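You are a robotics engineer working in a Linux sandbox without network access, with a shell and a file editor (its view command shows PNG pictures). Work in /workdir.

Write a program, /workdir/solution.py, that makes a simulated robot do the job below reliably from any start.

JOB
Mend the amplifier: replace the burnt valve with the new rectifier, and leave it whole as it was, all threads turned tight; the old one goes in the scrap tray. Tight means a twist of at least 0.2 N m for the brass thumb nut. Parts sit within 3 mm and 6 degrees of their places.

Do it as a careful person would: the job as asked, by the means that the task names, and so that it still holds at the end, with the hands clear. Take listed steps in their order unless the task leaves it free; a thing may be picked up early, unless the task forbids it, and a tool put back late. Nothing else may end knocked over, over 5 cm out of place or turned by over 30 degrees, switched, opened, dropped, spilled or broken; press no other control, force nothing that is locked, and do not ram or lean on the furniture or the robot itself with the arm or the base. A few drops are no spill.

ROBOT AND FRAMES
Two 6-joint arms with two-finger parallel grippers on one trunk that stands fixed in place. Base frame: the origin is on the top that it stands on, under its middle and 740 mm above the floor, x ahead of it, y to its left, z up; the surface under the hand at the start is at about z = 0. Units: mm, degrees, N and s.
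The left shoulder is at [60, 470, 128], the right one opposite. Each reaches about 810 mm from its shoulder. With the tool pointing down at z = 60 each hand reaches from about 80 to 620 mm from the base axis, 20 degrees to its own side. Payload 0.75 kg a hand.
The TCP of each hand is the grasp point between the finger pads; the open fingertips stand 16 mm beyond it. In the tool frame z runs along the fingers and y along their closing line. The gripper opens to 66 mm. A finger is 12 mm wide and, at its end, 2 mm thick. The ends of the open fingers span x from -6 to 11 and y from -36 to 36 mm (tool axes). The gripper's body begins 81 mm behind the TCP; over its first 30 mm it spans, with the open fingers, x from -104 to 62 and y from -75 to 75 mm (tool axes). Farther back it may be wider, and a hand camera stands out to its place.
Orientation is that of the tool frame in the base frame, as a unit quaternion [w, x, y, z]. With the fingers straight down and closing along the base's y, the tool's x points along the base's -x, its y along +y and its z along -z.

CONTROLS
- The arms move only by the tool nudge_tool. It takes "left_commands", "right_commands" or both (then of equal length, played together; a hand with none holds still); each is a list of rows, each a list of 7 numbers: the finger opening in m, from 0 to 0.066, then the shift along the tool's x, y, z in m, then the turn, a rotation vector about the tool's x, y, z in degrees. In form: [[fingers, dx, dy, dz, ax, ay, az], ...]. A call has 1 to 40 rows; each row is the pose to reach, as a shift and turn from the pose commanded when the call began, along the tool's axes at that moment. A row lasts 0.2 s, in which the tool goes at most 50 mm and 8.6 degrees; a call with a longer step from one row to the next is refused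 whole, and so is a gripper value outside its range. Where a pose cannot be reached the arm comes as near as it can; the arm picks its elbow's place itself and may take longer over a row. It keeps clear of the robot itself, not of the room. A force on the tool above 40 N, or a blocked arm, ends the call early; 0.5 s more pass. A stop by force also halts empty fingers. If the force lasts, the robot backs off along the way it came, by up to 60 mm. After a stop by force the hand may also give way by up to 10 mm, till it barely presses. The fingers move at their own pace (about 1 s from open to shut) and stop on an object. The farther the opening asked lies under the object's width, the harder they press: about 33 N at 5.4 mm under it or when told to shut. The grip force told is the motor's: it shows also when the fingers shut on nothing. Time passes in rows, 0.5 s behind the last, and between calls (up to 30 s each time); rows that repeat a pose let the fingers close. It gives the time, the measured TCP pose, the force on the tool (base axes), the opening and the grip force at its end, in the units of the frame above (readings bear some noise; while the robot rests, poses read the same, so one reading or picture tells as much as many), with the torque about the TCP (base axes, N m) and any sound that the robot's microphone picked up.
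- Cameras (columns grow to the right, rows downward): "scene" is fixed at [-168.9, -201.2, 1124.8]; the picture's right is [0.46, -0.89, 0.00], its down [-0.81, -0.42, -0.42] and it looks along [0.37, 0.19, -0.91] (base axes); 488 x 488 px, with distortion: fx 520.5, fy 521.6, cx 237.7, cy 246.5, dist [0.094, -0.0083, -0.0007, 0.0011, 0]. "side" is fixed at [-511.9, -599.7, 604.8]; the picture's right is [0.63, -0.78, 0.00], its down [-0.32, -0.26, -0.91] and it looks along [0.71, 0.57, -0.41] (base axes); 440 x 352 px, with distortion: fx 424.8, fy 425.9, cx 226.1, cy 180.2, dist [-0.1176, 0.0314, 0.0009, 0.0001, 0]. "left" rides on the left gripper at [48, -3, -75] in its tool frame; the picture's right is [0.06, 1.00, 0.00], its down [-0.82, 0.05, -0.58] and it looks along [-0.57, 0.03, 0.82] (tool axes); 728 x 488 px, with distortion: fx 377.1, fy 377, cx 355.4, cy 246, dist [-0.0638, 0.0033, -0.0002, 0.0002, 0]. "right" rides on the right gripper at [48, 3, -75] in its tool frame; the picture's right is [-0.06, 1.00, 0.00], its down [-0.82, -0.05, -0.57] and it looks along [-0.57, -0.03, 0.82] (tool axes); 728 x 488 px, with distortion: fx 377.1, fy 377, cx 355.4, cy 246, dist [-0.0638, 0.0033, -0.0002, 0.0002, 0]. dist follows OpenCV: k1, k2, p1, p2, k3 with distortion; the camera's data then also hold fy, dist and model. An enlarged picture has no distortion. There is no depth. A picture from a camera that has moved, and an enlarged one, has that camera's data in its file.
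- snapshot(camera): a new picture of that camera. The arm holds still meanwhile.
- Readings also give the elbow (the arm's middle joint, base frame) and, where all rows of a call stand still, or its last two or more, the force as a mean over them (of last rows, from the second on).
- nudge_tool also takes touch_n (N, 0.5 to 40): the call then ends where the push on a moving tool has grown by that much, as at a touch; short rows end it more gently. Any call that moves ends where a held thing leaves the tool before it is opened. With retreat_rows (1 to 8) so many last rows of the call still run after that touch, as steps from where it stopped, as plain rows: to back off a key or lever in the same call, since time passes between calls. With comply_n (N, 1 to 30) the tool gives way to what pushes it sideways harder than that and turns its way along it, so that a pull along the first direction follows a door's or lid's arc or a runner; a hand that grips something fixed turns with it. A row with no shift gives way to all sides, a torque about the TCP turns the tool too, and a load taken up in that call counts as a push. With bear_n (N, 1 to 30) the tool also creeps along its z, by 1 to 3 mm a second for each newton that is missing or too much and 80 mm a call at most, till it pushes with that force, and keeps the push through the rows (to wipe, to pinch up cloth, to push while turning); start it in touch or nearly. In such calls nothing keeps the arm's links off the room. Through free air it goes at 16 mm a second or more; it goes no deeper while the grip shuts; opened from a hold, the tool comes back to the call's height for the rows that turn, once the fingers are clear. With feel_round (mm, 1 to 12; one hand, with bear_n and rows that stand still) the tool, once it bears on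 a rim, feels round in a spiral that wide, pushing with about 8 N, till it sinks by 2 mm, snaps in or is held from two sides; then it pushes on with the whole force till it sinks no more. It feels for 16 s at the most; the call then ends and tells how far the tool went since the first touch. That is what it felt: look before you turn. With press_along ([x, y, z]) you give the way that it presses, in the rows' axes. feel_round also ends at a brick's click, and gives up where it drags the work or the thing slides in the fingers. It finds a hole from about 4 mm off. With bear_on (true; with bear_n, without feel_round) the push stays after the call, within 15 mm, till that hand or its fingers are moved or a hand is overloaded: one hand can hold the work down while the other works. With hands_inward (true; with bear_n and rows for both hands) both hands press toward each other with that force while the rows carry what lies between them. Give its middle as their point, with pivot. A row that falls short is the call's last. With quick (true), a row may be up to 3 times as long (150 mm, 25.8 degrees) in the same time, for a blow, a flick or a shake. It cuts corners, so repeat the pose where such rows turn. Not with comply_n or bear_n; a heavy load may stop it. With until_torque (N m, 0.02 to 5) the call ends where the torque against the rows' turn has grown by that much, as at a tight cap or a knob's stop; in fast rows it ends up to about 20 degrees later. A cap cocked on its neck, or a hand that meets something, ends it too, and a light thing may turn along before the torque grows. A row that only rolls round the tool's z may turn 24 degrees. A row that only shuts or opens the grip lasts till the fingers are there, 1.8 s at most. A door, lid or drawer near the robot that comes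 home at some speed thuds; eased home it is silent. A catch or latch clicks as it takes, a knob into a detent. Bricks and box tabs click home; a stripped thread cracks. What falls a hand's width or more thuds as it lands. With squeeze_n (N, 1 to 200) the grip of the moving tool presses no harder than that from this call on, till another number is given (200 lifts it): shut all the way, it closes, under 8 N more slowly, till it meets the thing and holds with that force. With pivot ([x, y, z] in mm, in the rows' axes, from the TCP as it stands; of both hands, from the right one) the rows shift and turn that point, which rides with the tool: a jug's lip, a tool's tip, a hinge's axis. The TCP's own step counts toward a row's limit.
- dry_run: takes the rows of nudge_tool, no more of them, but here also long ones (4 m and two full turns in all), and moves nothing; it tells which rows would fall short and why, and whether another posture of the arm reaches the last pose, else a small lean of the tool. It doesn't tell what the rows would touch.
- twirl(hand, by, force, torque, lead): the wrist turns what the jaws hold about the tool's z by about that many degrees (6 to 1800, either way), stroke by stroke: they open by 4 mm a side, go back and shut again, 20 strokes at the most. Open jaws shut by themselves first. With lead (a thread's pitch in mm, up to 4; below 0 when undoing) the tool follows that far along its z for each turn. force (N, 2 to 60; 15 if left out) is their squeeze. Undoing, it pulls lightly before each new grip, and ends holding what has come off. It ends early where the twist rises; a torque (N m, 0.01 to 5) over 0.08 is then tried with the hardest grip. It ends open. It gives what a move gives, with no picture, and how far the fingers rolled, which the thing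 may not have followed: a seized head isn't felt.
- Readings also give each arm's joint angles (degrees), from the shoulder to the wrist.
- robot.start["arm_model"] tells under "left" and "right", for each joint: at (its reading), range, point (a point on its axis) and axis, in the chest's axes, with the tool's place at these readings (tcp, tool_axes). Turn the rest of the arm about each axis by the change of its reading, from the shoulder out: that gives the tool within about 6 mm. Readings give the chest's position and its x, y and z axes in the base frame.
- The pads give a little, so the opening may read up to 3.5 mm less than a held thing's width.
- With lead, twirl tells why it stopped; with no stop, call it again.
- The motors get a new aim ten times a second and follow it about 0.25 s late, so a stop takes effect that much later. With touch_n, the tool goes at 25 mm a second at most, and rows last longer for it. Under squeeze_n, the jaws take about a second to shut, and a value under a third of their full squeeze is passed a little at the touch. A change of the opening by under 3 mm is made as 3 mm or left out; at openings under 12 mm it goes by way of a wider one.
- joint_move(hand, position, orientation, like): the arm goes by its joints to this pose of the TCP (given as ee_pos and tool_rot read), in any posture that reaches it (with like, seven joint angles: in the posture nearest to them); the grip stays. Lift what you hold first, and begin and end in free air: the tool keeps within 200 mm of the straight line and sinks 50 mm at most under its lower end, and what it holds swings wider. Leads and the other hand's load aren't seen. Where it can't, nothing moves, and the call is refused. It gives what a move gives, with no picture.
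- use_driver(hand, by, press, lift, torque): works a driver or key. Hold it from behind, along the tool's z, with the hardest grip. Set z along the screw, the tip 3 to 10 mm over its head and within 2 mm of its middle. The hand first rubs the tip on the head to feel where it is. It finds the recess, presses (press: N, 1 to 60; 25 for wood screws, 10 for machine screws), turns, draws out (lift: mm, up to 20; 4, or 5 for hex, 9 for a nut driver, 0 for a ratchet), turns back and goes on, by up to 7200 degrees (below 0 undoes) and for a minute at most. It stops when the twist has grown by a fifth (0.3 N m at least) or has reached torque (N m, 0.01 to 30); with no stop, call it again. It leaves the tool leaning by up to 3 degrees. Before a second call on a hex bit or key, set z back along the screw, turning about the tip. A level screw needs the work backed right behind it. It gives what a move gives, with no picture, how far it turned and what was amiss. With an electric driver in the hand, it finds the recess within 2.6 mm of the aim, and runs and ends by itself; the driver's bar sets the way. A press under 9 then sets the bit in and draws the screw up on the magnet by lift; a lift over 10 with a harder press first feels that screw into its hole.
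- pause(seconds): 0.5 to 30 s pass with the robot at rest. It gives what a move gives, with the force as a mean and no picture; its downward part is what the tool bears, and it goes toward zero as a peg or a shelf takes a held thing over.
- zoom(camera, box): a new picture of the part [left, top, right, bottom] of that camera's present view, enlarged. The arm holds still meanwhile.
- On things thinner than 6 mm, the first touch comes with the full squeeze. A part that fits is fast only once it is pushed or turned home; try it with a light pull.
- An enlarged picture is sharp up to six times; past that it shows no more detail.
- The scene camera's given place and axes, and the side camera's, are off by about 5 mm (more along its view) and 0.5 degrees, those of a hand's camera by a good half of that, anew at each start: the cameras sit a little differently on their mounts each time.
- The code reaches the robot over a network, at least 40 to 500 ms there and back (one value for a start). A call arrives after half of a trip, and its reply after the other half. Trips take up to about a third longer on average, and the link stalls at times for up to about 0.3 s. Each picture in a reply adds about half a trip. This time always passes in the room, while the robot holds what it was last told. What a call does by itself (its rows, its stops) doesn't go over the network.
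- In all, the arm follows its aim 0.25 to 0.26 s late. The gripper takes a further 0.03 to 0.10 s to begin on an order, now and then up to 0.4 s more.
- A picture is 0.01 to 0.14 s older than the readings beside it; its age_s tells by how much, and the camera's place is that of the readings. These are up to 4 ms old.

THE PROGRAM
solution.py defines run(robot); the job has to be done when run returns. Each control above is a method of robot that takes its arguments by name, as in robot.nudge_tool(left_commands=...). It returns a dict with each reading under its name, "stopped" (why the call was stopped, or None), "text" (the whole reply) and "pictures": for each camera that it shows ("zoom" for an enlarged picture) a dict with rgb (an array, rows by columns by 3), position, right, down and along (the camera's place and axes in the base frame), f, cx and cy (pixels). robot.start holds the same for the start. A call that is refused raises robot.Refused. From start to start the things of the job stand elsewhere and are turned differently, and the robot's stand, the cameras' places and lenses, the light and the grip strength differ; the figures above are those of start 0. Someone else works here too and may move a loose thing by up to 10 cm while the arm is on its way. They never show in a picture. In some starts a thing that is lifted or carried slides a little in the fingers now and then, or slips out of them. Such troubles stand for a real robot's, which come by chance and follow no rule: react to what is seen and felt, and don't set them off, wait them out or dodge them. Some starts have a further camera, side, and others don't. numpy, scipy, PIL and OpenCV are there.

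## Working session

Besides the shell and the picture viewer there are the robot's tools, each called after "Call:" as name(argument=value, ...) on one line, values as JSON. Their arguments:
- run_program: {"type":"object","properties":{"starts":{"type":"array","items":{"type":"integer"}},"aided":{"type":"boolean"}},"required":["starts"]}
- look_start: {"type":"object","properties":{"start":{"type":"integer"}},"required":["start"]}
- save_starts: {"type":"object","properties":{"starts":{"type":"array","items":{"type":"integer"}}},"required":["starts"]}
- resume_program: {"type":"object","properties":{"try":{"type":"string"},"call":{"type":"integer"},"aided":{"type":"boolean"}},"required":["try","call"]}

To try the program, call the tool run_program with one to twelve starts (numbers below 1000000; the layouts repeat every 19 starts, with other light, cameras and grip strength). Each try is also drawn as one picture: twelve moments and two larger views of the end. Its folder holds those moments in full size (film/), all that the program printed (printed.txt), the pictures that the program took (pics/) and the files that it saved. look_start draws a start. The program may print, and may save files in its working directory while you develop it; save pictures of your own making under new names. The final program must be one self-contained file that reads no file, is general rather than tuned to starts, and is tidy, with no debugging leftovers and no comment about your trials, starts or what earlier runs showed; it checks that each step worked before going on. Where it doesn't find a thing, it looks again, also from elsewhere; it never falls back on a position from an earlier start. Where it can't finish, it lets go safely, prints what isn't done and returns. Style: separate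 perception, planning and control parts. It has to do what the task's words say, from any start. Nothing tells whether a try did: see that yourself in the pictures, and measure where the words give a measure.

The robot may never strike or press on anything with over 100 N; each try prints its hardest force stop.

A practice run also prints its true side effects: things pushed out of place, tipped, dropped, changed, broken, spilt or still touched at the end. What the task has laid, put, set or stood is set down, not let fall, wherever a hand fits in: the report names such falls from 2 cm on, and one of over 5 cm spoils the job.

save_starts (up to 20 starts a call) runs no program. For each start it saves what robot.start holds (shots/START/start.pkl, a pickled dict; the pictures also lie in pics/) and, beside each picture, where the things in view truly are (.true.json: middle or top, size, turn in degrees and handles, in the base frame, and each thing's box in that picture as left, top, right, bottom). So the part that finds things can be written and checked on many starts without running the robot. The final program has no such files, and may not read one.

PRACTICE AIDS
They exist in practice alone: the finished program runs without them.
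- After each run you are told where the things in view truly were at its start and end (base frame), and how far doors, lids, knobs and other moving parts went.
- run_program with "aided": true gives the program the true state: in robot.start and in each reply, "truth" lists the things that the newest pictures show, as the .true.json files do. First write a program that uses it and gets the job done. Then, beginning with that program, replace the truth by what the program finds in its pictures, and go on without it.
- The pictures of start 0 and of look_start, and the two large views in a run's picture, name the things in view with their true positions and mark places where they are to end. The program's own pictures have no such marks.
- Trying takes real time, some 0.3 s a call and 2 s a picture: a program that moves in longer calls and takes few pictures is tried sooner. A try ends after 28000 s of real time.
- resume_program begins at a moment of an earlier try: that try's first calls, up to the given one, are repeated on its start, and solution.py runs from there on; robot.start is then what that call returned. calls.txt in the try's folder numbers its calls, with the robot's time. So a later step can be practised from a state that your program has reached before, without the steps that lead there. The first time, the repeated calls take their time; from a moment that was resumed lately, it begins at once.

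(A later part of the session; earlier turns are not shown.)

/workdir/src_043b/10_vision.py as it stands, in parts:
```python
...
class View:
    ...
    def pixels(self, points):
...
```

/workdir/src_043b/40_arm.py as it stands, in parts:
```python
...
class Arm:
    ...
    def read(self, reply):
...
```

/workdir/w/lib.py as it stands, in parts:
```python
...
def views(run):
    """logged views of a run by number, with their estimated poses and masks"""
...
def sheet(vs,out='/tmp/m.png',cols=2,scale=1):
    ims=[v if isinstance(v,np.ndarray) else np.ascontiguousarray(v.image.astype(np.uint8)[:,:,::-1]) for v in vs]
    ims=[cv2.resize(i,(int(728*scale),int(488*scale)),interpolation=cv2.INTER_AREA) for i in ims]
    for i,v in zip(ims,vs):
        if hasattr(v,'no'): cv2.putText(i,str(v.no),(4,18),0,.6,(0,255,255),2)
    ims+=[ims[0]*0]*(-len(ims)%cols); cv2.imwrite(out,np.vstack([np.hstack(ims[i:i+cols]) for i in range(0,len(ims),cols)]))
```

```bash
cd /workdir; cat src/60_job.py
```

```text
# ======================================================================================
# Control: the repair
# ======================================================================================

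SHUT, LOOSE = 19.0, 31.0  # openings for the strokes on a nut
STROKE, STROKE_LEAD = 30.0, 0.079  # a stroke's angle, and how far it moves the nut along its thread
SWING = 13.0  # so far either way, the hand turns without touching the cage
TIGHT, FIRM = 0.21, 0.3  # the twist that a nut has to bear, and the one that is aimed at
# The force and the twist to and fro of each push on the rectifier.
PUSHES = [(9, 0), (14, 2), (14, 4), (16, 7), (19, 4), (22, 7)] + [(force, 2) for force in range(25, 41, 3)]


def stroke(way, shut=SHUT):
    """The rows of one stroke on a nut: clockwise for way 1, back for -1."""
    half, whole = way * STROKE / 2, way * STROKE
    return [(shut, 0), (shut, half), (shut, whole), (shut, whole), (LOOSE, whole), (LOOSE, half), (LOOSE, 0)]


class Repair(Workbench):
    """The steps of the job.  Each can be called again after a mishap, and goes on from where it got to."""

    def __init__(self, robot):
        super().__init__(robot)
        self.nuts = {1: Nut("left thumb nut"), -1: Nut("right thumb nut")}
        self.cage, self.burnt, self.rectifier = Cage(), Valve("burnt valve"), Valve("rectifier")
        self.burnt.lookalikes, self.rectifier.lookalikes = [self.rectifier], [self.burnt]
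        for end, nut in self.nuts.items():
            nut.lookalikes = [self.nuts[-end], self.burnt, self.rectifier]
        self.tray, self.stand = Box("scrap tray", TRAY, [RED], TRAY_WALLS), Box("stand", STAND, [WOOD, BROWN])
        self.socket = None

    def steps(self):
        return [("find the amplifier", self.find_bench),
                ("look over the bench", self.survey),
                ("take the left thumb nut off", lambda: self.take_nut_off(self.left)),
                ("take the right thumb nut off", lambda: self.take_nut_off(self.right)),
                ("take the cage off", self.take_cage_off),
                ("put the burnt valve in the scrap tray", self.scrap_burnt_valve),
                ("put the new rectifier in", self.put_rectifier_in),
                ("put the cage back", self.put_cage_on),
                ("screw the right thumb nut tight", lambda: self.put_nut_on(self.right)),
                ("screw the left thumb nut tight", lambda: self.put_nut_on(self.left))]

    # ---- the first look round

    def find_bench(self):
        place_robot(self.room, self.arms)
        self.room.put("unseen", np.eye(4), [((100, -600, 0), (600, 700, 265))])
        for arm in self.arms:
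            self.rest(arm)
        fixed = [name for name in ("scene", "side") if name in self.robot.start["pictures"]]
        bench = find_amplifier([View(self.robot.start["pictures"][name]) for name in fixed])
        if bench is None:
            bench = find_amplifier([View(self.robot.snapshot(camera=name)["pictures"][name]) for name in fixed])
        for arm in self.arms:
            arm.bench = needed(bench, "amplifier")
        place_robot(self.room, self.arms)
        self.room.put("unseen", np.eye(4), [((150, -700, 0), (400, 700, 280)), ((-60, -400, 0), (150, 400, 160))])
        self.room.put("chassis", np.eye(4), [CHASSIS, CAPACITOR] + CORES + BELLS + SOCKETS)
        self.note(self.cage, np.eye(4))
        self.note_valves()
        for end, nut in self.nuts.items():
            self.note(nut, on_stud(end, NUT_SEAT_Z))
            self.room.put(f"stud {end}", on_stud(end, 0), [((0, 0, DECK_Z), (0, 0, STUD_TOP))], 3)

    def note_valves(self):
        self.room.put("valves", np.eye(4), [carry(seated_valve(socket), self.burnt.boxes[0])
                                            for socket in self.amplifier.valves], BASE_RADIUS)

    def calibrate(self, arm):
        """Learn how the hand's camera sits, how it shows colours and where the hand truly is."""
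        self.travel(arm, needed(look_pose(arm, self.room, (30, 60 * arm.end, 60), 330), "place to look from"), OPEN)
        if not arm.calibrate_mount([self.robot.start["pictures"][arm.side], arm.picture()]):
            raise Trouble(f"the {arm.side} camera does not make out its fingers")
        arm.balance = arm.balance * white_balance(self.sight(arm, True), self.amplifier)
        return self.sight(arm)

    def survey(self):
        right = self.alone(self.right)
        views = [self.calibrate(right), self.look_at(right, (100, -280, 0), 380, 20),
                 self.look_at(right, (-120, -200, 0), 380)]
        self.gather(views, [self.tray])
        left = self.alone(self.left)
        views = [self.calibrate(left), self.look_at(left, (-100, 130, 0), 380),
                 self.look_at(left, (-40, 300, 0), 380, -90), self.look_at(left, (120, 230, 0), 380, -20)]
        self.gather(views, [self.stand, self.rectifier])
        place_robot(self.room, self.arms)
        leaflet = find_leaflet(views[-1])
        self.room.put("unseen", np.eye(4), [((280, -900, 0), (600, 900, 110))])
        self.room.put("leaflet", pose((140, 250, 0)) @ LEAFLET_LEAN if leaflet is None else leaflet, [LEAFLET])
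        for arm, part in ((self.left, self.rectifier), (self.right, self.tray)):
            if part.lost:
                self.search(self.alone(arm), part, (50, 250 * arm.end, 0))

    def gather(self, views, parts):
        for view in views:
            self.mat.add(view)
        for part in parts:
            for view in reversed(views):
                if self.spot(part, view):
                    break

    # ---- the thumb nuts

    def nut_height(self, arm, nut):
        """How high the nut sits on its stud; the hand has to be over it."""
        self.sight(arm, True)
        view = arm.look_closely(nut.pose[:3, 3] + NUT_HEIGHT * EZ, 22)
        T, fit = refit([view], nut_model, nut.pose, [1.5, 1.5, 4, 0, 0, 0], 30, 5)
        if not fit.good(0.4) or np.linalg.norm(T[:2, 3] - on_stud(arm.end, 0)[:2, 3]) > 5:
            nut.lost = True
            raise Trouble(f"the {nut.name} is not on its stud")
        self.note(nut, on_stud(arm.end, T[2, 3]))
        return T[2, 3]

    def reach_nut(self, arm, nut, swing):
        """Put the open fingers round the nut on its stud; gives the nut's height."""
        self.travel(arm, stud_grip(arm.end, 95, 0), 44)
        self.sight(arm, True)
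        arm.move(stud_grip(arm.end, 76, swing))
        z = np.clip(self.nut_height(arm, nut), NUT_SEAT_Z, STUD_TOP)
        arm.grip(36)
        arm.settle(stud_grip(arm.end, z + 16, swing), within=0.8)
        self.close_in(arm, stud_grip(arm.end, z, swing))
        return z

    def line_up(self, arm, goal):
        d = difference(goal, arm.pose)
        if np.linalg.norm(d[:2]) > 1.8 or abs(d[2]) > 2 or abs(d[5]) > 3:
            arm.settle(goal, within=1.0, twist=2.0)

    def unscrew(self, arm, nut):
        z = self.reach_nut(arm, nut, -STROKE / 2)
        for batch in range(26):
            self.line_up(arm, stud_grip(arm.end, min(z, THREAD_TOP), -STROKE / 2))
            if z > THREAD_TOP + 0.1 and self.lift_nut(arm, nut):
                return
            arm.roll(stroke(-1, SHUT if batch else 0) * 5)
            z += 5 * STROKE_LEAD
        raise Trouble(f"the {nut.name} does not come off")

    def lift_nut(self, arm, nut):
        """Lift the nut off its stud; False if the thread still holds it."""
        nut.pose = on_stud(arm.end, THREAD_TOP)
        self.grasp(arm, nut)
        if arm.held_down():
            self.let_go(arm, LOOSE, nut.pose)
            return False
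        self.amplifier.nuts.pop(arm.end, None)
        arm.move(shifted(arm.pose, 20 * EZ))
        return True

    def take_nut(self, arm, nut):
        """Take a loose nut from above; one that has fallen over is first turned back, a grip at a time."""
        for _ in range(6):
            grip = self.approach(arm, nut, lambda: (
                needed(nut_grip(arm, self.room, nut), "grip for the nut"), 40), 55, 20)
            if nut.upright:
                arm.settle(grip, within=1.0, twist=3.0)
            self.grasp(arm, nut)
            arm.move(shifted(arm.pose, 30 * EZ), pace=10.0)
            if nut.upright:
                return
            self.park_nut(arm)
        raise Trouble(f"the {nut.name} does not come to lie right way up")

    def park_nut(self, arm):
        place = nut_place(arm, self.room, self.mat, [self.rectifier.middle, self.tray.middle])
        self.set_down(arm, needed(place, "place for the nut"), 44, 55)

    def take_nut_off(self, arm):
        nut = self.nuts[self.alone(arm).end]
        if arm.load is None and nut.lost:
            self.search(arm, nut)
            if not ground(nut.middle):
                self.amplifier.nuts.pop(arm.end, None)
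                return
        if arm.load is None and self.at_stud(arm, nut):
            self.unscrew(arm, nut)
        self.amplifier.nuts.pop(arm.end, None)
        if arm.load is None:
            self.take_nut(arm, nut)
        self.park_nut(arm)

    @staticmethod
    def at_stud(arm, nut):
        return nut.upright and np.linalg.norm(nut.pose[:2, 3] - on_stud(arm.end, 0)[:2, 3]) < 6

    def check_nut_hold(self, arm):
        """See that the nut sits straight in the fingers, and so near their axis that they clear the cage."""
        self.check_hold(arm, self.sight(arm, True), (NUT_HEIGHT * EZ, 22))
        tilt = angle_between(arm.held[:3, 2], -EZ)
        if tilt > 9 or not -4.5 < arm.held[0, 3] < 2.8:
            raise Trouble(f"the {arm.load.name} sits askew in the fingers")
        if tilt < 4:
            arm.held = pose(arm.held[:3, 3], hand_pose((0, 0, 0), 0)[:3, :3].T)

    def start_nut(self, arm, nut):
        """Set the held nut on its stud and give it a first stroke; it is let go only once the thread holds it."""
        def over(z, offset=(0, 0, 0)):
            T = stud_grip(arm.end, z, STROKE / 2) @ arm.held
            return pose(on_stud(arm.end, z)[:3, 3] + offset, level(T)[:3, :3]) @ inverse(arm.held)

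        self.travel(arm, over(88))
        self.check_nut_hold(arm)
        for radius, angle in ((0, 0), (0.8, 90), (0, 0), (1.2, 0), (1.2, 180), (1.2, -90), (2, 60), (2, 120)):
            offset = radius * heading(angle * arm.end)
            arm.move(over(71), pace=6.0)
            self.check_nut_hold(arm)
            arm.settle(over(66.5, offset), arm.held[:3, 3], twist=2.0)
            arm.touch_down(over(THREAD_TOP, offset), 4.5, 6, 1.5)
            arm.roll([(0, 10), (0, 20), (0, STROKE - 2)])
            arm.relax()
            if arm.held_down():
                self.let_go(arm, LOOSE, on_stud(arm.end, THREAD_TOP))
                self.amplifier.nuts[arm.end] = THREAD_TOP
                return self.swing_to(arm, STROKE / 2)
        raise Trouble(f"the thread does not take the {nut.name}")

    @staticmethod
    def swing_of(arm):
        return wrap(bearing(arm.pose[:3, 0]) - bearing(stud_grip(arm.end, 0, 0)[:3, 0]))

    def swing_to(self, arm, swing):
        """Roll the open fingers to where a stroke is to begin."""
        by = self.swing_of(arm) - swing
        arm.roll([(LOOSE, by / 2), (LOOSE, by)])

    def screw_down(self, arm, nut):
        """Run the nut down its thread by quick strokes, until it is nearly home."""
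        self.line_up(arm, stud_grip(arm.end, nut.pose[2, 3], STROKE / 2))
        z = self.nut_height(arm, nut)
        for _ in range(8):
            batches = int(min((z - NUT_SEAT_Z - 0.5) / (5 * STROKE_LEAD), 5))
            if batches < 1:
                return
            for batch in range(batches):
                self.line_up(arm, stud_grip(arm.end, min(z, THREAD_TOP) - 5 * STROKE_LEAD * batch, STROKE / 2))
                arm.roll(stroke(1) * 5, until_torque=0.25)
                if arm.stopped:
                    arm.grip(LOOSE)
                    break
            self.line_up(arm, stud_grip(arm.end, z - 5 * STROKE_LEAD * batches, STROKE / 2))
            before, z = z, self.nut_height(arm, nut)
            if before - z < 0.7 and z > THREAD_TOP - 1 and self.lift_nut(arm, nut):
                raise Trouble(f"the thread has not taken the {nut.name}")

    def begin_stroke(self, arm, swing, opening):
        """Take the nut near its seat, with the fingertips well clear of the flange."""
        self.swing_to(arm, swing)
        self.line_up(arm, stud_grip(arm.end, NUT_SEAT_Z + 2, swing))
        arm.grip(opening)

    def meets_flange(self, arm):
        """One clockwise stroke; True if something resists it."""
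        self.begin_stroke(arm, STROKE / 2, 0)
        arm.roll([(0, share * STROKE) for share in (0.25, 0.5, 0.75, 1, 1)], until_torque=0.15)
        met = bool(arm.stopped)
        if met:
            arm.relax()
        arm.grip(LOOSE)
        return met

    def wrench(self, arm, opening, enough):
        """A clockwise stroke by small steps, until two of them take `enough` twist; gives the twists, sorted."""
        self.begin_stroke(arm, SWING, opening)
        twists = []
        while len(twists) < 2 or (len(twists) < 12 and self.swing_of(arm) > 3 - SWING and twists[-2] < enough):
            arm.roll([(opening, 3)] * 2)
            twists = sorted(twists + [arm.torque[2]])
        arm.relax()
        arm.grip(LOOSE)
        return np.array(twists)

    def tighten(self, arm, nut):
        """Turn the nut until it meets the flange, then tight.

        The wrist's own friction is felt with open fingers.  Weak fingers slip before the twist is
        FIRM, so after some strokes against the flange a twist that is just TIGHT will do.
        """
        friction, resisted = np.median(self.wrench(arm, LOOSE, np.inf)), 0
        for _ in range(70):
            if resisted or self.meets_flange(arm):
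                twist = self.wrench(arm, 0, friction + FIRM)[-2] - friction
                if twist >= np.interp(resisted, (1, 6), (FIRM, TIGHT)):
                    return
                resisted = resisted + 1 if twist > TIGHT / 2 else 0
                if resisted > 12:
                    break
        raise Trouble(f"the {nut.name} does not come tight")

    def put_nut_on(self, arm):
        nut = self.nuts[self.alone(arm).end]
        self.amplifier.nuts.pop(arm.end, None)
        if arm.load is not None:
            self.park_nut(arm)  # after a mishap it is gripped anew
        if nut.lost:
            self.search(arm, nut)
        if self.at_stud(arm, nut):
            self.amplifier.nuts[arm.end] = nut.pose[2, 3]
            self.reach_nut(arm, nut, STROKE / 2)
        else:
            self.take_nut(arm, nut)
            self.start_nut(arm, nut)
        self.screw_down(arm, nut)
        self.tighten(arm, nut)
        if self.nut_height(arm, nut) > NUT_SEAT_Z + 2.5:
            raise Trouble(f"the {nut.name} has jammed above the flange")
        self.amplifier.nuts[arm.end] = NUT_SEAT_Z
        arm.grip(40)
        arm.move(shifted(arm.pose, 35 * EZ), pace=10.0)

    # ---- the cage

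    def take_cage(self):
        arm, cage = self.right, self.cage
        if cage.lost or not self.spot(cage, self.look_at(arm, cage.middle, 280, 90 + bearing(cage.pose[:3, 0]))):
            self.search(arm, cage)
        grip = self.approach(arm, cage, lambda: (
            cage.pose @ needed(cage_grip(arm, self.room, cage), "grip for the cage"), OPEN), CAGE_BACK, 48)
        arm.settle(grip, within=0.8)
        self.grasp(arm, cage)
        self.amplifier.cage = None

    def lift_cage(self):
        """Lift the held cage straight up, off the valves or off the mat, and farther if it sinks in the fingers."""
        arm = self.right
        for _ in range(3):
            x, y, z = (arm.pose @ arm.held)[:3, 3]
            if np.hypot(x, y) < 40 and z < CAGE_LIFT - 7:
                arm.move(shifted(arm.pose, min(CAGE_LIFT - z, 18) * EZ), pace=4.0)
                arm.move(shifted(inverse(arm.held), (x, y, CAGE_LIFT)), pace=10.0)
            elif z < 20 - DECK_Z:
                arm.move(shifted(arm.pose, 30 * EZ), pace=10.0)
            else:
                return
            self.check_hold(arm, self.sight(arm))

    def take_cage_off(self):
        arm, cage = self.alone(self.right), self.cage
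        if arm.load is None and cage.lost:
            self.search(arm, cage)
        if arm.load is None:
            if np.linalg.norm(cage.middle[:2]) > 120 and not ground(cage.middle):
                return
            self.take_cage()
        self.lift_cage()
        self.set_down(arm, needed(cage_place(arm, self.room, self.mat), "place for the cage"), OPEN, CAGE_BACK)

    def watch_cage(self, posts):
        """Let the left camera tell, from two posts, where the held cage truly is; gives by how much that is news."""
        left, right = self.left, self.right
        guess, wholes, closes = right.pose @ right.held, [], []
        for post in sorted(posts, key=lambda post: np.linalg.norm(post[:3, 3] - left.place)):
            if np.linalg.norm(post[:3, 3] - left.place) > 10:
                self.travel(left, post, OPEN)
            wholes.append(self.sight(left, True))
            closes.append(left.look_closely(carry(guess, (0, STUD_Y - 10, DECK_Z)), 45))
        T = needed(find_held_cage(wholes, closes, guess), "cage in the left camera's views")
        right.held = inverse(right.pose) @ T
        return np.linalg.norm(difference(T, guess)[:2])

    def lower_cage(self, posts):
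        """Lower the held cage over the valves, until its flanges lie on the deck."""
        arm = self.right

        def settle(z, dx=0.0, dy=0.0, within=0.4):
            arm.settle(shifted(inverse(arm.held), (dx, dy, z)), carry(arm.held, DECK_Z * EZ), within, 0.3)

        self.check_hold(arm, self.sight(arm))
        self.watch_cage(posts)
        settle(CAGE_LIFT, within=1.5)
        arm.move(shifted(inverse(arm.held), 20 * EZ), pace=8.0)
        for dx, dy in ((0, 0), (0, 0), (0, 2), (0, -2), (2, 0), (-2, 0)):
            for _ in range(3):
                settle(18, dx, dy)
                if self.watch_cage(posts) < 0.8:
                    break
            settle(17, dx, dy)
            if arm.touch_down(shifted(inverse(arm.held), (dx, dy, 0)), 12, 7) < 3:
                return
            arm.relax()
            arm.move(shifted(inverse(arm.held), 20 * EZ), pace=5.0)
        raise Trouble("the cage does not go over its studs")

    def put_cage_on(self):
        arm = self.right
        if arm.load is None:
            self.alone(arm)
            self.take_cage()
        self.lift_cage()
        if inverse(arm.held)[2, 3] > CAGE_GRIP + 12:
            self.take_cage_off()
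            raise Trouble("the cage sinks in the fingers")
        posts = needed(watching_posts(self.left, self.room), "places to watch the cage from")
        self.travel(self.left, posts[0], OPEN)
        self.sight(self.left, True)
        self.travel(arm, shifted(inverse(arm.held), (CAGE_LIFT + 3) * EZ))
        self.lower_cage(posts)
        self.let_go(arm, OPEN, np.eye(4))
        arm.move(backed(arm.pose, CAGE_BACK), pace=12.0)
        self.rest(self.left)
        self.check_cage(arm)

    def check_cage(self, arm):
        """See that the cage lies flat in its place, and note how it sits on its studs."""
        self.travel(arm, needed(look_pose(arm, self.room, (0, -60, 70), 280, 70), "place to look from"))
        view = arm.look()
        seen = arm.sight(self.amplifier, view.without(self.cage.points, 8))
        if not seen or not self.spot(self.cage, view.at(arm.pose @ arm.mount)):
            raise Trouble("the cage is not seen in its place")
        ends = [(0, end * STUD_Y, DECK_Z) for end in (-1, 1)]
        if abs(carry(self.cage.pose, ends) - ends).max() > 3.5:
            raise Trouble("the cage does not lie flat in its place")
        self.amplifier.cage = shifted(level(self.cage.pose), -self.cage.pose[2, 3] * EZ)

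    # ---- the valves

    @property
    def seat(self):
        return seated_valve(self.socket)

    def in_socket(self, valve):
        return valve.upright and np.linalg.norm(valve.pose[:3, 3] - self.seat[:3, 3]) < 9

    def take_standing(self, arm, valve):
        """Take an upright valve from above, with the grip that will suit it in the socket."""
        def plan():
            if not valve.upright:
                raise Trouble(f"the {valve.name} has fallen over")
            grip = socket_grip(arm, self.room, self.seat, valve)
            return valve.pose @ needed(grip, f"grip for the {valve.name}"), 42

        arm.settle(self.approach(arm, valve, plan, 50, 42), within=0.5)
        if not valve.keyed and valve is self.rectifier:
            raise Trouble("the rectifier has been moved")
        self.grasp(arm, valve, gently=True)

    def take_lying(self, arm, valve, for_standing):
        def plan():
            grip = lying_grip(arm, self.room, valve, for_standing) if for_standing else None
            return needed(grip or lying_grip(arm, self.room, valve, False), f"grip for the {valve.name}")

        self.approach(arm, valve, plan, 50, 28)
        self.grasp(arm, valve)
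        valve.keyed = False
        arm.move(shifted(arm.pose, 40 * EZ), pace=10.0)
        self.check_hold(arm, arm.look())

    def pull_out(self, arm):
        start = arm.pose
        for force in range(8, 40, 2):
            rise = arm.place[2] - start[2, 3]
            if rise > PIN_LENGTH + 2:
                arm.relax()
                arm.move(shifted(start, 32 * EZ), pace=10.0)
                return
            arm.strain(shifted(start, rise * EZ), force, 0.6)
        self.let_go(arm, 36, self.seat)
        raise Trouble("the burnt valve does not come out")

    def find_burnt_valve(self, arm):
        for facing in (0, 60, 120):
            with contextlib.suppress(Trouble):
                if self.socket is None:
                    self.socket = find_burnt_socket(self.look_at(arm, (0, 0, 90), 240, facing, True))
        self.amplifier.valves.remove(needed(self.socket, "burnt valve"))
        self.note(self.burnt, self.seat)
        self.note_valves()

    def scrap_burnt_valve(self):
        arm, valve, tray = self.alone(self.right), self.burnt, self.tray
        if self.socket is None:
            self.find_burnt_valve(arm)
        if arm.load is None:
            if valve.lost:
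                self.search(arm, valve)
            if self.in_tray(valve):
                return
            plugged = self.in_socket(valve)
            self.take_standing(arm, valve) if valve.upright else self.take_lying(arm, valve, False)
            if plugged:
                self.pull_out(arm)
                arm.move(needed(socket_porch(arm, self.room, self.seat @ inverse(arm.held)), "way out"))
        if tray.lost or not self.spot(tray, self.look_at(arm, tray.middle, 340)):
            self.search(arm, tray)
        self.lay_down(arm, [(tray.middle, bearing(tray.pose[:3, 1]) + half) for half in (0, 180)], tray)
        view = self.look_at(arm, tray.middle, 260)
        if not self.spot(valve, view) or not self.spot(tray, view) or not self.in_tray(valve):
            raise Trouble("the burnt valve is not seen in the scrap tray")

    def in_tray(self, valve):
        x, y, z = carry(inverse(self.tray.pose), valve.middle)
        return abs(x) < 42 and abs(y) < 62 and z < 28

    def find_stripe(self, arm, valve):
        """Look at a standing valve from several sides, until its stripe shows well away from its outline."""
        place, points = valve.pose[:3, 3], hand_points(OPEN)
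        facings = [bearing(place - arm.shoulder) + swing for swing in (0, 120, -120, 60, -60, 180)]
        while facings:
            facing = facings.pop(0)
            goal = hand_pose(place + 125 * EZ - 50 * heading(facing), facing)
            if ease(arm, [goal], self.room, points) < 0.3:
                continue
            self.travel(arm, goal, OPEN)
            if not self.spot(valve, self.sight(arm)) or not valve.upright:
                raise Trouble("the rectifier does not stand where it was set down")
            view = arm.look_closely(carry(valve.pose, 40 * EZ), 50)
            T, _ = refit([view], valve_model, level(valve.pose), [2, 2, 2, 0, 0, 0], 12, 3)
            stripe = stripe_bearing(view, T)
            if stripe is not None:
                aside, again = wrap(bearing(T[:3, 0]) + stripe + 180 - facing), valve.keyed
                self.note(valve, T @ spin(stripe + 180))
                valve.keyed = True
                facings = [] if abs(aside) < 48 or again else [facing + share * aside for share in (0.7, 0.4)]
        if not valve.keyed:
            raise Trouble("the rectifier's stripe is not seen")

    def plug_in(self, arm):
        """Carry the held rectifier over its socket, find the holes with its pins and push it home."""
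        def seated(offset=(0, 0, 0)):
            return shifted(self.seat, offset) @ inverse(arm.held)

        if np.linalg.norm((arm.pose @ arm.held - self.seat)[:2, 3]) > 10:
            self.travel(arm, needed(socket_porch(arm, self.room, seated()), "way to the socket"))
            self.check_hold(arm, self.sight(arm))
        arm.move(shifted(seated(), 28 * EZ), pace=12.0)
        for offset in [np.zeros(3)] * 2 + [1.2 * heading(angle) for angle in (0, 180, 90, -90)]:
            arm.settle(seated(offset + 20 * EZ), arm.held[:3, 3], 0.8)
            self.check_hold(arm, self.sight(arm, True), (45 * EZ, 45))
            arm.settle(seated(offset + 17 * EZ), arm.held[:3, 3])
            arm.touch_down(seated(offset), 13, -6, 12)
            if self.push_home(arm, seated(offset)):
                return
            arm.relax()
            arm.move(shifted(arm.pose, (seated()[2, 3] + 22 - arm.place[2]) * EZ), pace=5.0)
        self.rectifier.keyed = False
        raise Trouble("the rectifier does not go into its socket")

    @staticmethod
    def push_home(arm, goal):
        """Push ever harder, and twist a little so that the pins find their holes; True once the valve is home."""
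        height = arm.place[2] - goal[2, 3]
        for force, twist in PUSHES:
            arm.strain(shifted(goal, (height - 1) * EZ), -force, twist=twist if height > 7.5 else min(twist, 2))
            height = arm.place[2] - goal[2, 3]
            if arm.heard("snap") or (height < 1.2 and force > 30):
                arm.strain(goal, -min(force + 3, 37))
                return True
            if force >= 22 and height > 9:
                break
        return False

    def put_rectifier_in(self):
        valve = self.rectifier
        for _ in range(14):
            arm = next((arm for arm in self.arms if arm.load is valve), None)
            if arm is None:
                arm = self.alone(min(self.arms, key=lambda arm: np.linalg.norm(valve.middle - arm.shoulder + 60 * EY)))
                if valve.lost:
                    self.search(arm, valve)
                elif self.in_socket(valve) and valve.pose[2, 3] < self.seat[2, 3] + 4:
                    self.amplifier.valves.add(self.socket)
                    self.room.take(valve.name)
                    return self.note_valves()
                elif not valve.upright:
                    self.take_lying(arm, valve, True)
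                elif not valve.keyed:
                    self.find_stripe(arm, valve)
                else:
                    self.take_standing(arm, valve)
                    arm.move(shifted(arm.pose, 25 * EZ), pace=10.0)
            elif valve.keyed:
                self.plug_in(arm)
                self.let_go(arm, 36)
                arm.move(shifted(arm.pose, 50 * EZ), pace=10.0)
                self.spot(valve, self.look_at(arm, self.seat[:3, 3] + 30 * EZ, 200, -20, True))
            else:
                self.stand_up(arm)
        raise Trouble("the rectifier is not in its socket")

    def stand_up(self, arm):
        """Stand the held rectifier on its pins; if this grip does not allow it, lay it where another will."""
        place = standing_place(arm, self.room, self.mat)
        if place is not None:
            return self.set_down(arm, place, 60, 70)
        spots = mat_spots(self.room, self.mat, arm.shoulder, 450, 70)
        spots = sorted(spots, key=lambda spot: abs(np.linalg.norm((spot - arm.shoulder)[:2]) - 350))[:12]
        self.lay_down(arm, [(spot, bearing(arm.shoulder - spot) + swing) for swing in (0, 45, -45) for spot in spots])
        self.spot(self.rectifier, self.sight(arm))

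    # ---- the end

    def put_away(self, arm):
        if arm.load is self.cage:
            self.take_cage_off()
        elif isinstance(arm.load, Nut):
            self.park_nut(arm)
        elif arm.load is not None:
            self.stand_up(arm)

    def leave(self):
        """Put down whatever a hand still holds, and take the hands clear; tells whether they are."""
        for arm in self.arms:
            with contextlib.suppress(Trouble):
                self.persist(lambda: self.put_away(arm), 2)
            with contextlib.suppress(Trouble):
                if arm.load is not None:
                    self.put_down_here(arm)
            with contextlib.suppress(Trouble):
                self.persist(lambda: self.rest(arm), 3)
        return all(arm.resting for arm in self.arms)


def run(robot):
    repair = Repair(robot)
    steps = repair.steps()
    for number, (_, action) in enumerate(steps):
        try:
            repair.persist(action)
        except Trouble as trouble:
            print(f"Stopped: {trouble}. Not done: {'; '.join(name for name, _ in steps[number:])}.")
            break
    if not repair.leave():
        print("Not done: take the hands clear.")
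```

```bash
cd /workdir; cat > /tmp/a.py <<'E'
exec(open('/workdir/w/lib.py').read())
V=views('047_start110')
ims=[]
for n in (75,76,77,78,79,80):
    v=V[n]; im=np.ascontiguousarray(v.image.astype(np.uint8)[:,:,::-1])
    p=v.project(np.array([[-62,-256,7.]]))[0]
    p=np.array(p).ravel()[:2]
    cv2.circle(im,(int(p[0]),int(p[1])),25,(255,0,255),1); ims.append(im)
sheet(ims,cols=2,scale=.9)
E
OMP_NUM_THREADS=1 python3 /tmp/a.py; sed -n '/^class Nut/,/^class Cage/p' src/30_find.py; sed -n '/^class Part/,/^class Nut/p' src/30_find.py
```

```text
class Nut(Part):
    """A brass thumb nut.  It may lie on its hub, on its top or on its rim."""

    def __init__(self, name):
        super().__init__(name, nut_model, [((0, 0, 0), (0, 0, NUT_HEIGHT))], NUT_RADIUS, 23.3)

    def find(self, view):
        colours = [BRASS, PALE_BRASS if view.mask(PALE_MAT).mean() > 0.03 else GLARE]
        brass, found = view.mask(*colours), []
        hulls = [np.vstack([disc_points(radius)[:12] + z * EZ for z in (z0, z1)])
                 for radius, z0, z1 in ((NUT_RADIUS, NUT_HUB, NUT_HEIGHT), (HUB_RADIUS, 0, NUT_HUB))]

        def overlap(T):
            shape = np.any([view.outline(carry(T, hull)) for hull in hulls], 0) & ~view.blind
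            around = view.outline(carry(T, self.centre) + box_points(((-18,) * 3, (18,) * 3), 36))
            return (shape & brass).sum() / max((shape | (brass & around)).sum(), 1)

        places = [self.middle] + [place for z in (0.0, DECK_Z) for place in view.patches(colours, z + 9, (150, 1100))
                                  if ground(place) == z]
        for place in places:
            high, low, middle = (view.on_level(view.pixels(place), ground(place) + z) for z in (8, 5, NUT_RADIUS))
            on_rim = sorted((lying_pose(middle, heading(a), 8) for a in range(0, 360, 15)), key=overlap)[-6:]
            for guess in [pose(high - 8 * EZ), pose(low + 8 * EZ, turn(180 * EX))] + on_rim:
                spread = [4, 4, 3, 0, 0, 0] if abs(guess[2, 2]) > 0.5 else [4, 1, 4, 0, 8, 0]
                T, fit = refit([view], whole_nut_model, guess, spread, 12)
                if fit.good(0.45, 25) and overlap(T) > 0.5 and self.rests(view, T) and not self.mistaken(T):
                    as_it_was = not self.lost and T[:3, 2] @ self.pose[:3, 2] > 0.9
                    way = np.linalg.norm(T[:3, 3] - self.pose[:3, 3])
                    found.append((fit.support + overlap(T) + 0.08 * as_it_was - way / 1000, T))
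        return max(found, key=lambda pair: pair[0])[1] if found else None

    def rests(self, view, T):
        """Whether a pose lies on the amplifier's deck, on the mat or in the tray."""
        middle = carry(T, self.centre)
        if ground(middle):
            return abs(middle[2] - 12 - DECK_Z) < 12
        return share_of_floor(view, middle, NUT_RADIUS + 12) > 0.4


class Valve(Part):
    """A valve with a brown base and a light dome; it is `keyed` while its pose also tells where its stripe is."""

    def __init__(self, name):
        super().__init__(name, valve_model, [((0, 0, 0), (0, 0, VALVE_LENGTH))], BASE_RADIUS, 26.7)
        self.keyed = False

    def fitted(self, view, guess):
        if abs(guess[2, 2]) > 0.9:
            return refit([view], self.model, guess, [5, 5, 2, 0.5, 0.5, 0])
        return refit([view], self.model, lying_pose(guess[:3, 3], guess[:3, 2], 0), [5, 2, 5, 3, 5, 0])

    def close_by(self):
        """Where to look first: where the valve was and, if it lies, flat on the ground about there."""
        base, direction = carry(self.pose, (PIN_LENGTH + BASE_TOP) / 2 * EZ), bearing(self.pose[:3, 2])
        base[2] = ground(base) + BASE_RADIUS
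        flat = [] if self.upright else [lying_valve(base + by * heading(direction), direction) for by in (0, -7, 7)]
        return flat + [self.pose]

    def find(self, view):
        if self.pose is not None:
            fits = [self.fitted(view, guess) for guess in self.close_by()]
            T, fit = max(fits, key=lambda pair: pair[1].support + 0.04 * (pair is fits[0]))
            base = share_of(view, [DIM_BROWN], valve_skin(view, T, PIN_LENGTH + 3, BASE_TOP - 3))
            if fit.good(0.68, 45) or (fit.good(0.52, 35) and base > 0.5):
                return T
        self.keyed = False
        return self.find_anew(view)

    def find_anew(self, view):
        slopes = Slopes(view, 2.0)
        brown, light, wood = (view.mask(*c).astype(np.float32) for c in ([DIM_BROWN], [GREY, BEIGE], [WOOD]))

        def merit(T):
            rows, pixels, normals = seen_edges(view, self.model, T)
            if len(rows) < 60:
                return -1.0
            base, dome, glass = (sample(mask, view.pixels(points)).mean() for mask, points in (
                (brown, valve_skin(view, T, PIN_LENGTH + 3, BASE_TOP - 3)), (light, dome_skin(view, T)),
                (wood, valve_skin(view, T, BASE_TOP + 25, SHOULDER))))
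            return slopes.score(pixels, normals, rows[:, 9]) + min(base, 0.4 + dome) - glass

        def plausible(T):
            middle = carry(T, self.centre)
            if (self.mistaken(T) or behind(middle[None], view.eye, [CHASSIS])[0] or view.depth(middle) > 520
                    or view.shows(carry(T, self.points)).mean() < 0.7):
                return False
            return ground(middle) or share_of_floor(view, middle, 55) > 0.15

        guesses = []
        for z, colour in itertools.product((0.0, DECK_Z), (BROWN, RUST)):
            for base in view.patches([colour], z + BASE_RADIUS, (150, 1300)):
                if ground(base) == z:
                    guesses += sorted((lying_valve(base, d) for d in range(0, 360, 8)), key=merit)[-3:]
        for base in view.patches([DIM_BROWN], 24, (100, 1300)):
            away = unit((base - view.eye) * [1, 1, 0])
            if not behind(base[None], view.eye, [CHASSIS])[0]:
                guesses.append(max((pose(base + by * away - 24 * EZ) for by in range(0, 18, 3)), key=merit))
        found = [self.fitted(view, self.fitted(view, guess)[0]) for guess in sorted(guesses, key=merit)[-6:]]
        found = [(fit.support + merit(T), T) for T, fit in found if fit.good(0.65, 55) and plausible(T)]
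        return max([(1.7, None)] + found, key=lambda pair: pair[0])[1]


def lying_pose(point, axis, along):
    """The pose of a round thing that lies along an axis, with its point at the height `along` there."""
    side = unit(np.cross(axis, EZ))
    return pose(point - along * axis, np.c_[side, np.cross(axis, side), axis])


def lying_valve(base, direction):
    """The pose of a valve that lies with the middle of its base there and its dome toward a bearing."""
    return lying_pose(base, unit(heading(direction) - 0.03 * EZ), (PIN_LENGTH + BASE_TOP) / 2)
class Part:
    """A loose thing with its last known pose; it is `lost` while that is in doubt.

    Its shape is made of boxes, rounded sideways by `radius`.  `width` is what the fingers
    read when they hold it.  Each kind has `find`, which gives its pose in a view, or None.
    `lookalikes` are other parts that could be taken for it.
    """

    def __init__(self, name, model, boxes, radius=0.0, width=None):
        self.name, self.model, self.boxes, self.radius, self.width = name, model, boxes, radius, width
        core = np.vstack([box_points(box, 26) for box in boxes])
        self.points = np.vstack([core + rim for rim in disc_points(radius, 8)[:8]]) if radius else core
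        self.centre, self.size = (self.points.min(0) + self.points.max(0)) / 2, np.ptp(self.points, axis=0)
        self.pose, self.lost, self.lookalikes = None, True, []

    @property
    def middle(self):
        return carry(self.pose, self.centre)

    @property
    def upright(self):
        return self.pose[2, 2] > 0.9

    def stays(self, view):
        """Whether a view has the part where it was."""
        T, fit = refit([view], self.model, self.pose, [3, 3, 3, 1, 1, 1], 12)
        return fit.good(0.5, 20) and np.linalg.norm((carry(T, self.centre) - self.middle)[:2]) < 3.5

    def mistaken(self, T):
        """Whether a pose takes up room that another part is known to fill."""
        return any((abs(carry(inverse(other.pose) @ T, self.points) - other.centre) < other.size / 2 + 4).all(1).mean()
                   > 0.2 for other in self.lookalikes if other.pose is not None)


class Box(Part):
    """A plain box of certain colours that stands on the mat."""

    def __init__(self, name, box, colours, walls=None):
        super().__init__(name, box_model(box), walls or [box])
        self.colours = colours

    def find(self, view):
        x, y, z = self.size
        places = view.patches(self.colours, z / 2, (0.3 * x * y, 1.9 * x * y))
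        for place in places + ([] if self.pose is None else [self.middle]):
            T = find_outline([view.painted(*self.colours)], self.model, place * [1, 1, 0], (y / 3, y / 3),
                             np.arange(-90.0, 90, 6), 0.25 * (x + y))
            if T is not None:
                return T
        return None

    def stays(self, view):
        """Whether a view, which may show only a part of the box, has it where it was."""
        low, high = self.points.min(0), self.points.max(0)
        outer, inner = (view.outline(carry(self.pose, box_points((low - rim, high + rim)))) & ~view.blind
                        for rim in np.array([(8, 8, 0), (-8, -8, 0)]))
        wrong = (view.mask(*self.colours) & ~outer) | (view.mask(MAT) & inner)
        return wrong.sum() < 0.03 * inner.sum()


class Cage(Part):
    """The valve cage; its frame is the bench frame when it is in its place."""

    def __init__(self):
        super().__init__("valve cage", cage_model, [CAGE] + FLANGES, width=53.4)

    def find(self, view):
        last = level(self.pose)
        guesses = [self.pose, shifted(last, (ground(last[:3, 3]) - DECK_Z - last[2, 3]) * EZ)]
        for guess in itertools.chain(guesses, self.elsewhere(view)):
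            T, fit = refit([view], self.model, guess, [6, 6, 4, 1.5, 1.5, 4])
            if fit.good(0.7, 70):
                return T
        return None

    def elsewhere(self, view):
        ahead = view.on_level((view.width / 2, view.height / 3), 0.0)
        yaws = bearing(self.pose[:3, 0]) + np.arange(-85.0, 86, 5)
        yield from itertools.islice(search_places([view], self.model, ahead - DECK_Z * EZ, (160, 160), yaws, 8), 3)


class Nut(Part):Traceback (most recent call last):
  File "/tmp/a.py", line 6, in <module>
    p=v.project(np.array([[-62,-256,7.]]))[0]
      ^^^^^^^^^
AttributeError: 'View' object has no attribute 'project'
```

View /tmp/m.png

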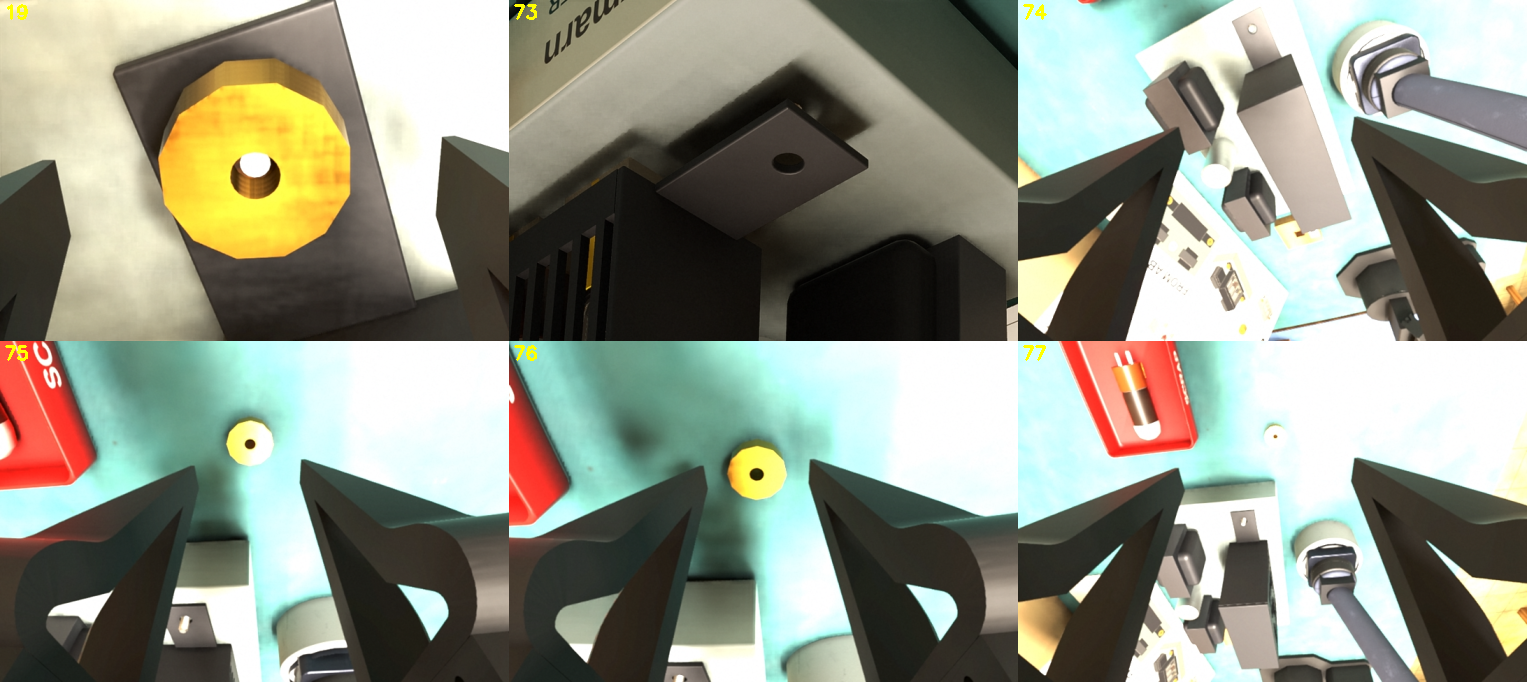

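```bash
cd /workdir; cat src/50_bench.py
```

```text
# ======================================================================================
# Control: skills that all steps share
# ======================================================================================

REST = (230.0, 440.0, 350.0)  # where the left hand waits, in the base frame; the right one is opposite


class Workbench:
    """Both arms and what they know of the bench."""

    def __init__(self, robot):
        self.robot = robot
        self.left, self.right = self.arms = [Arm(robot, side, robot.start) for side in ("left", "right")]
        self.amplifier, self.room, self.mat = Amplifier(), Room(), Mat()
        self.searches = 0

    def other(self, arm):
        return self.right if arm is self.left else self.left

    def note(self, part, T):
        part.pose, part.lost = T, False
        self.room.put(part.name, T, part.boxes, part.radius)

    # ---- getting about

    def travel(self, arm, goal, opening=None):
        other = self.other(arm)
        if not other.resting:
            points = other.outline()
            self.room.put("other hand", other.pose, [(points.min(0) - 70 * EZ, points.max(0))])
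        ways = Ways(arm, goal, self.room, arm.outline(opening))
        way = ways.plain() or ways.winding()
        self.room.take("other hand")
        arm.follow(needed(way, f"clear way for the {arm.side} arm"), opening)

    def rest(self, arm):
        if not arm.resting:
            self.travel(arm, inverse(arm.bench) @ hand_pose(np.multiply(REST, (1, arm.end, 1)), 0))
            arm.resting = True

    def alone(self, arm):
        """Send the other arm out of this one's way."""
        self.rest(self.other(arm))
        return arm

    # ---- looking

    def sight(self, arm, must=False):
        """A new view; where the amplifier shows in it, the hand's pose is corrected by that."""
        view, other = arm.look(), self.other(arm)
        clear = view if other.load is None else view.without(carry(other.pose @ other.held, other.load.points))
        if not arm.sight(self.amplifier, clear) and must:
            raise Trouble(f"the {arm.side} camera does not make out the amplifier")
        return view.at(arm.pose @ arm.mount)

    def look_at(self, arm, point, distance, facing=None, must=False):
        goal = needed(look_pose(arm, self.room, point, distance, facing), "place to look from")
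        self.travel(arm, goal, OPEN if arm.load is None else None)
        return self.sight(arm, must)

    def spot(self, part, view):
        """Bring a part's pose up to date by a view; False if the view does not show it."""
        T = part.find(view)
        if T is not None:
            self.note(part, T)
        part.lost = T is None
        return T is not None

    def search(self, arm, part, middle=None):
        """Look for a part, first where it was last and then ever farther around; for a small one also from close by."""
        spots = grid_points(part.middle if middle is None else middle, 420, 60.0)
        spots[:, 2] = [ground(spot) + 10 for spot in spots]
        swing, self.searches = (0, 50, -50)[self.searches % 3], self.searches + 1
        with contextlib.suppress(Trouble):
            if part.size.max() < 40 and self.spot(part, self.look_at(arm, spots[0], 170)):
                return
        looks = 0
        while len(spots) and looks < 14:
            done = np.arange(len(spots)) == 0
            with contextlib.suppress(Trouble):
                view = self.look_at(arm, spots[0], 330, bearing(spots[0] - arm.shoulder) + swing)
                self.mat.add(view)
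                if self.spot(part, view):
                    return
                shown = view.shows(spots[:, None] + disc_points(40)).all(1) & (view.depth(spots) < 500)
                done |= shown & ~behind(spots, view.eye, self.amplifier(view.eye)[1])
                looks += 1
            spots = spots[~done]
        raise Trouble(f"the {part.name} is nowhere to be seen")

    def check_hold(self, arm, view, closely=None):
        """Find how the part sits in the fingers now; `closely` is a point of it to enlarge."""
        part, hand, spread = arm.load, arm.pose, [4, 1, 4, 1.5, 8, 1.5]
        slides = [sign * size * np.eye(6)[axis] for sign in (-1, 1) for axis, size in ((0, 6), (2, 7), (4, 12))]

        def fitted(view, held, start=None, reaches=(20, 12, 8, 5, 3, 2)):
            fit = fit_edges([view.unmasked()], part.model, lambda x: hand @ step(x) @ held, spread, reaches, start)
            return fit, step(fit.x) @ held

        fits = [fitted(view, arm.held, slide) for slide in [None] + slides]
        if not any(fit.good(0.6) for fit, _ in fits):
            drops = np.arange(12, part.size[2] / 2.5, 6)
            sunk = (fitted(view, shifted(arm.held, -drop * hand[2, :3])) for drop in drops)
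            fits += [(fit, held) for fit, held in sunk if fit.good(0.55)]
        fit, held = max(fits, key=lambda pair: pair[0].support + 0.05 * (pair is fits[0]))
        if fit.good(0.4):
            arm.held = held
        if fit.good(0.4) and closely is not None:
            view = arm.look_closely(carry(hand @ held, closely[0]), closely[1])
            fit, held = fitted(view, held, reaches=(12, 8, 5, 4))
            if fit.good(0.4):
                arm.held = held

    # ---- taking and setting down

    def approach(self, arm, part, plan, back, near):
        """Put the open fingers round a part, by way of looks from `back` and from `near` before it.

        `plan` gives a grip and an opening for the part's pose.  It is asked anew if the part has moved.
        """
        doubted = None
        for _ in range(6):
            confirmed = False
            if part.lost:
                before = part.middle
                self.search(arm, part)
                confirmed = np.linalg.norm(part.middle - before) < 6
            part.lost = True  # so that it is looked at anew if no grip or no way is found
            before, (grip, opening) = part.pose, plan()
            self.travel(arm, backed(grip, back), opening)
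            part.lost = False
            if not self.spot(part, self.sight(arm)) and not confirmed:
                continue
            part.lost, planned, grip = False, grip, part.pose @ inverse(before) @ grip
            if np.linalg.norm(difference(grip, planned)) > 14:
                continue
            arm.settle(backed(grip, near), within=0.7)
            if part.stays(arm.look()) or (doubted is not None and np.linalg.norm(part.middle - doubted) < 3):
                self.close_in(arm, grip)
                return grip
            doubted = part.middle
            arm.move(backed(grip, back))
        raise Trouble(f"the {part.name} does not stay where it was seen")

    @staticmethod
    def close_in(arm, grip):
        arm.move(grip, pace=6.0)
        if np.linalg.norm(arm.place - grip[:3, 3]) > 9:
            raise Trouble(f"something is in the way of the {arm.side} hand")

    def grasp(self, arm, part, gently=False):
        held = inverse(arm.pose) @ part.pose
        if gently:
            arm.grip(0, 8)
        arm.grip(0)
        if abs(arm.width - part.width) > 5:
            part.lost = True
            raise Trouble(f"the fingers have missed the {part.name}")
        arm.load, arm.held = part, shifted(held, -carry(held, part.points.mean(0))[1] * EY)
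        self.room.take(part.name)

    def let_go(self, arm, opening, T=None):
        """Open the fingers without a jerk; T is the part's pose, if it is not the one it was held in."""
        part = arm.load
        arm.relax()
        arm.grip(0, 3)
        self.note(part, arm.pose @ arm.held if T is None else T)
        arm.load = None
        arm.grip(min(part.width + 8, opening))
        if opening > arm.opening + 3:
            arm.grip(opening)

    def set_down(self, arm, place, opening, back):
        """Stand the held part on the mat, draw the hand back and see that the part is there."""
        part = arm.load
        self.travel(arm, shifted(place @ inverse(arm.held), 28 * EZ))
        self.check_hold(arm, self.sight(arm))
        goal = place @ inverse(arm.held)
        arm.settle(shifted(goal, 12 * EZ), within=2.0, twist=3.0)
        if arm.touch_down(goal, 6, 10) > 7:
            self.room.put(f"something at {np.round(place[:2, 3])}", pose(place[:3, 3] * [1, 1, 0]), [STAND])
            raise Trouble(f"something lies where the {part.name} was to go")
        self.let_go(arm, opening, shifted(place, (arm.place - goal[:3, 3]) * [1, 1, 0]))
        arm.move(backed(arm.pose, back), pace=12.0)
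        if not self.spot(part, self.sight(arm)):
            self.search(arm, part)

    def lay_down(self, arm, places, tray=None):
        """Lay the held valve on its side, at one of the places: on the mat, or in a tray."""
        def plan(places):
            floor = 0.0 if tray is None else TRAY_FLOOR
            return needed(laying_way(arm, self.room, places, floor), f"way to lay the {arm.load.name} down")

        way, _, place = plan(places)
        self.travel(arm, shifted(way[0], 40 * EZ))
        view = self.sight(arm)
        if tray is not None and not tray.stays(view):
            tray.lost = True
            raise Trouble(f"the {tray.name} has been moved")
        self.check_hold(arm, view)
        way, valve, _ = plan([place])
        self.travel(arm, shifted(way[0], 15 * EZ))
        arm.move(shifted(way[0], 2 * EZ), pace=5.0)
        arm.grip(0, 8)
        arm.send(arm.lead(arm.route(way + [way[-1]], 4.0, 3.0))[0])
        self.let_go(arm, 44, valve)
        arm.move(shifted(arm.pose, 70 * EZ))

    # ---- mishaps

    def recover(self):
        """See what the hands still hold, and lift them off whatever they touch."""
        reply = self.robot.pause(seconds=1.0)
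        for arm in self.arms:
            arm.read(reply)
            if arm.resting:
                continue
            if arm.slipped:
                arm.load.pose, arm.load.lost = arm.pose @ arm.held, True
                arm.load = None
            with contextlib.suppress(Trouble):
                arm.relax()
                arm.grip(min(max(arm.width, 24) + 10, OPEN) if arm.load is None else 0)
                arm.move(shifted(arm.pose, 35 * EZ), pace=8.0)

    def persist(self, action, tries=5):
        """Do a step, and take it up again after a mishap."""
        for left in reversed(range(tries)):
            try:
                return action()
            except (Trouble, self.robot.Refused, np.linalg.LinAlgError) as mishap:
                self.recover()
                if not left:
                    raise Trouble(str(mishap)) from mishap

    def put_down_here(self, arm):
        """Lower the load until it bears on whatever is beneath it, and let go."""
        height = carry(arm.pose, arm.outline())[:, 2].min()
        arm.touch_down(shifted(arm.pose, -height * EZ), height, 10, height)
        self.let_go(arm, OPEN)
        arm.move(shifted(arm.pose, 50 * EZ))
```

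```bash
cd /workdir; cat > /tmp/a.py <<'E'
exec(open('/workdir/w/lib.py').read())
V=views('047_start110')
ims=[]
for n in (75,76,77,78,79,80):
    v=V[n]; im=np.ascontiguousarray(v.image.astype(np.uint8)[:,:,::-1])
    p=v.pixels(np.array([[-62,-256,7.]]))[0]
    p=np.array(p).ravel()[:2]
    cv2.circle(im,(int(p[0]),int(p[1])),25,(255,0,255),1); ims.append(im)
sheet(ims,cols=2,scale=.9)
E
OMP_NUM_THREADS=1 python3 /tmp/a.py
```

```text
(no output)
```

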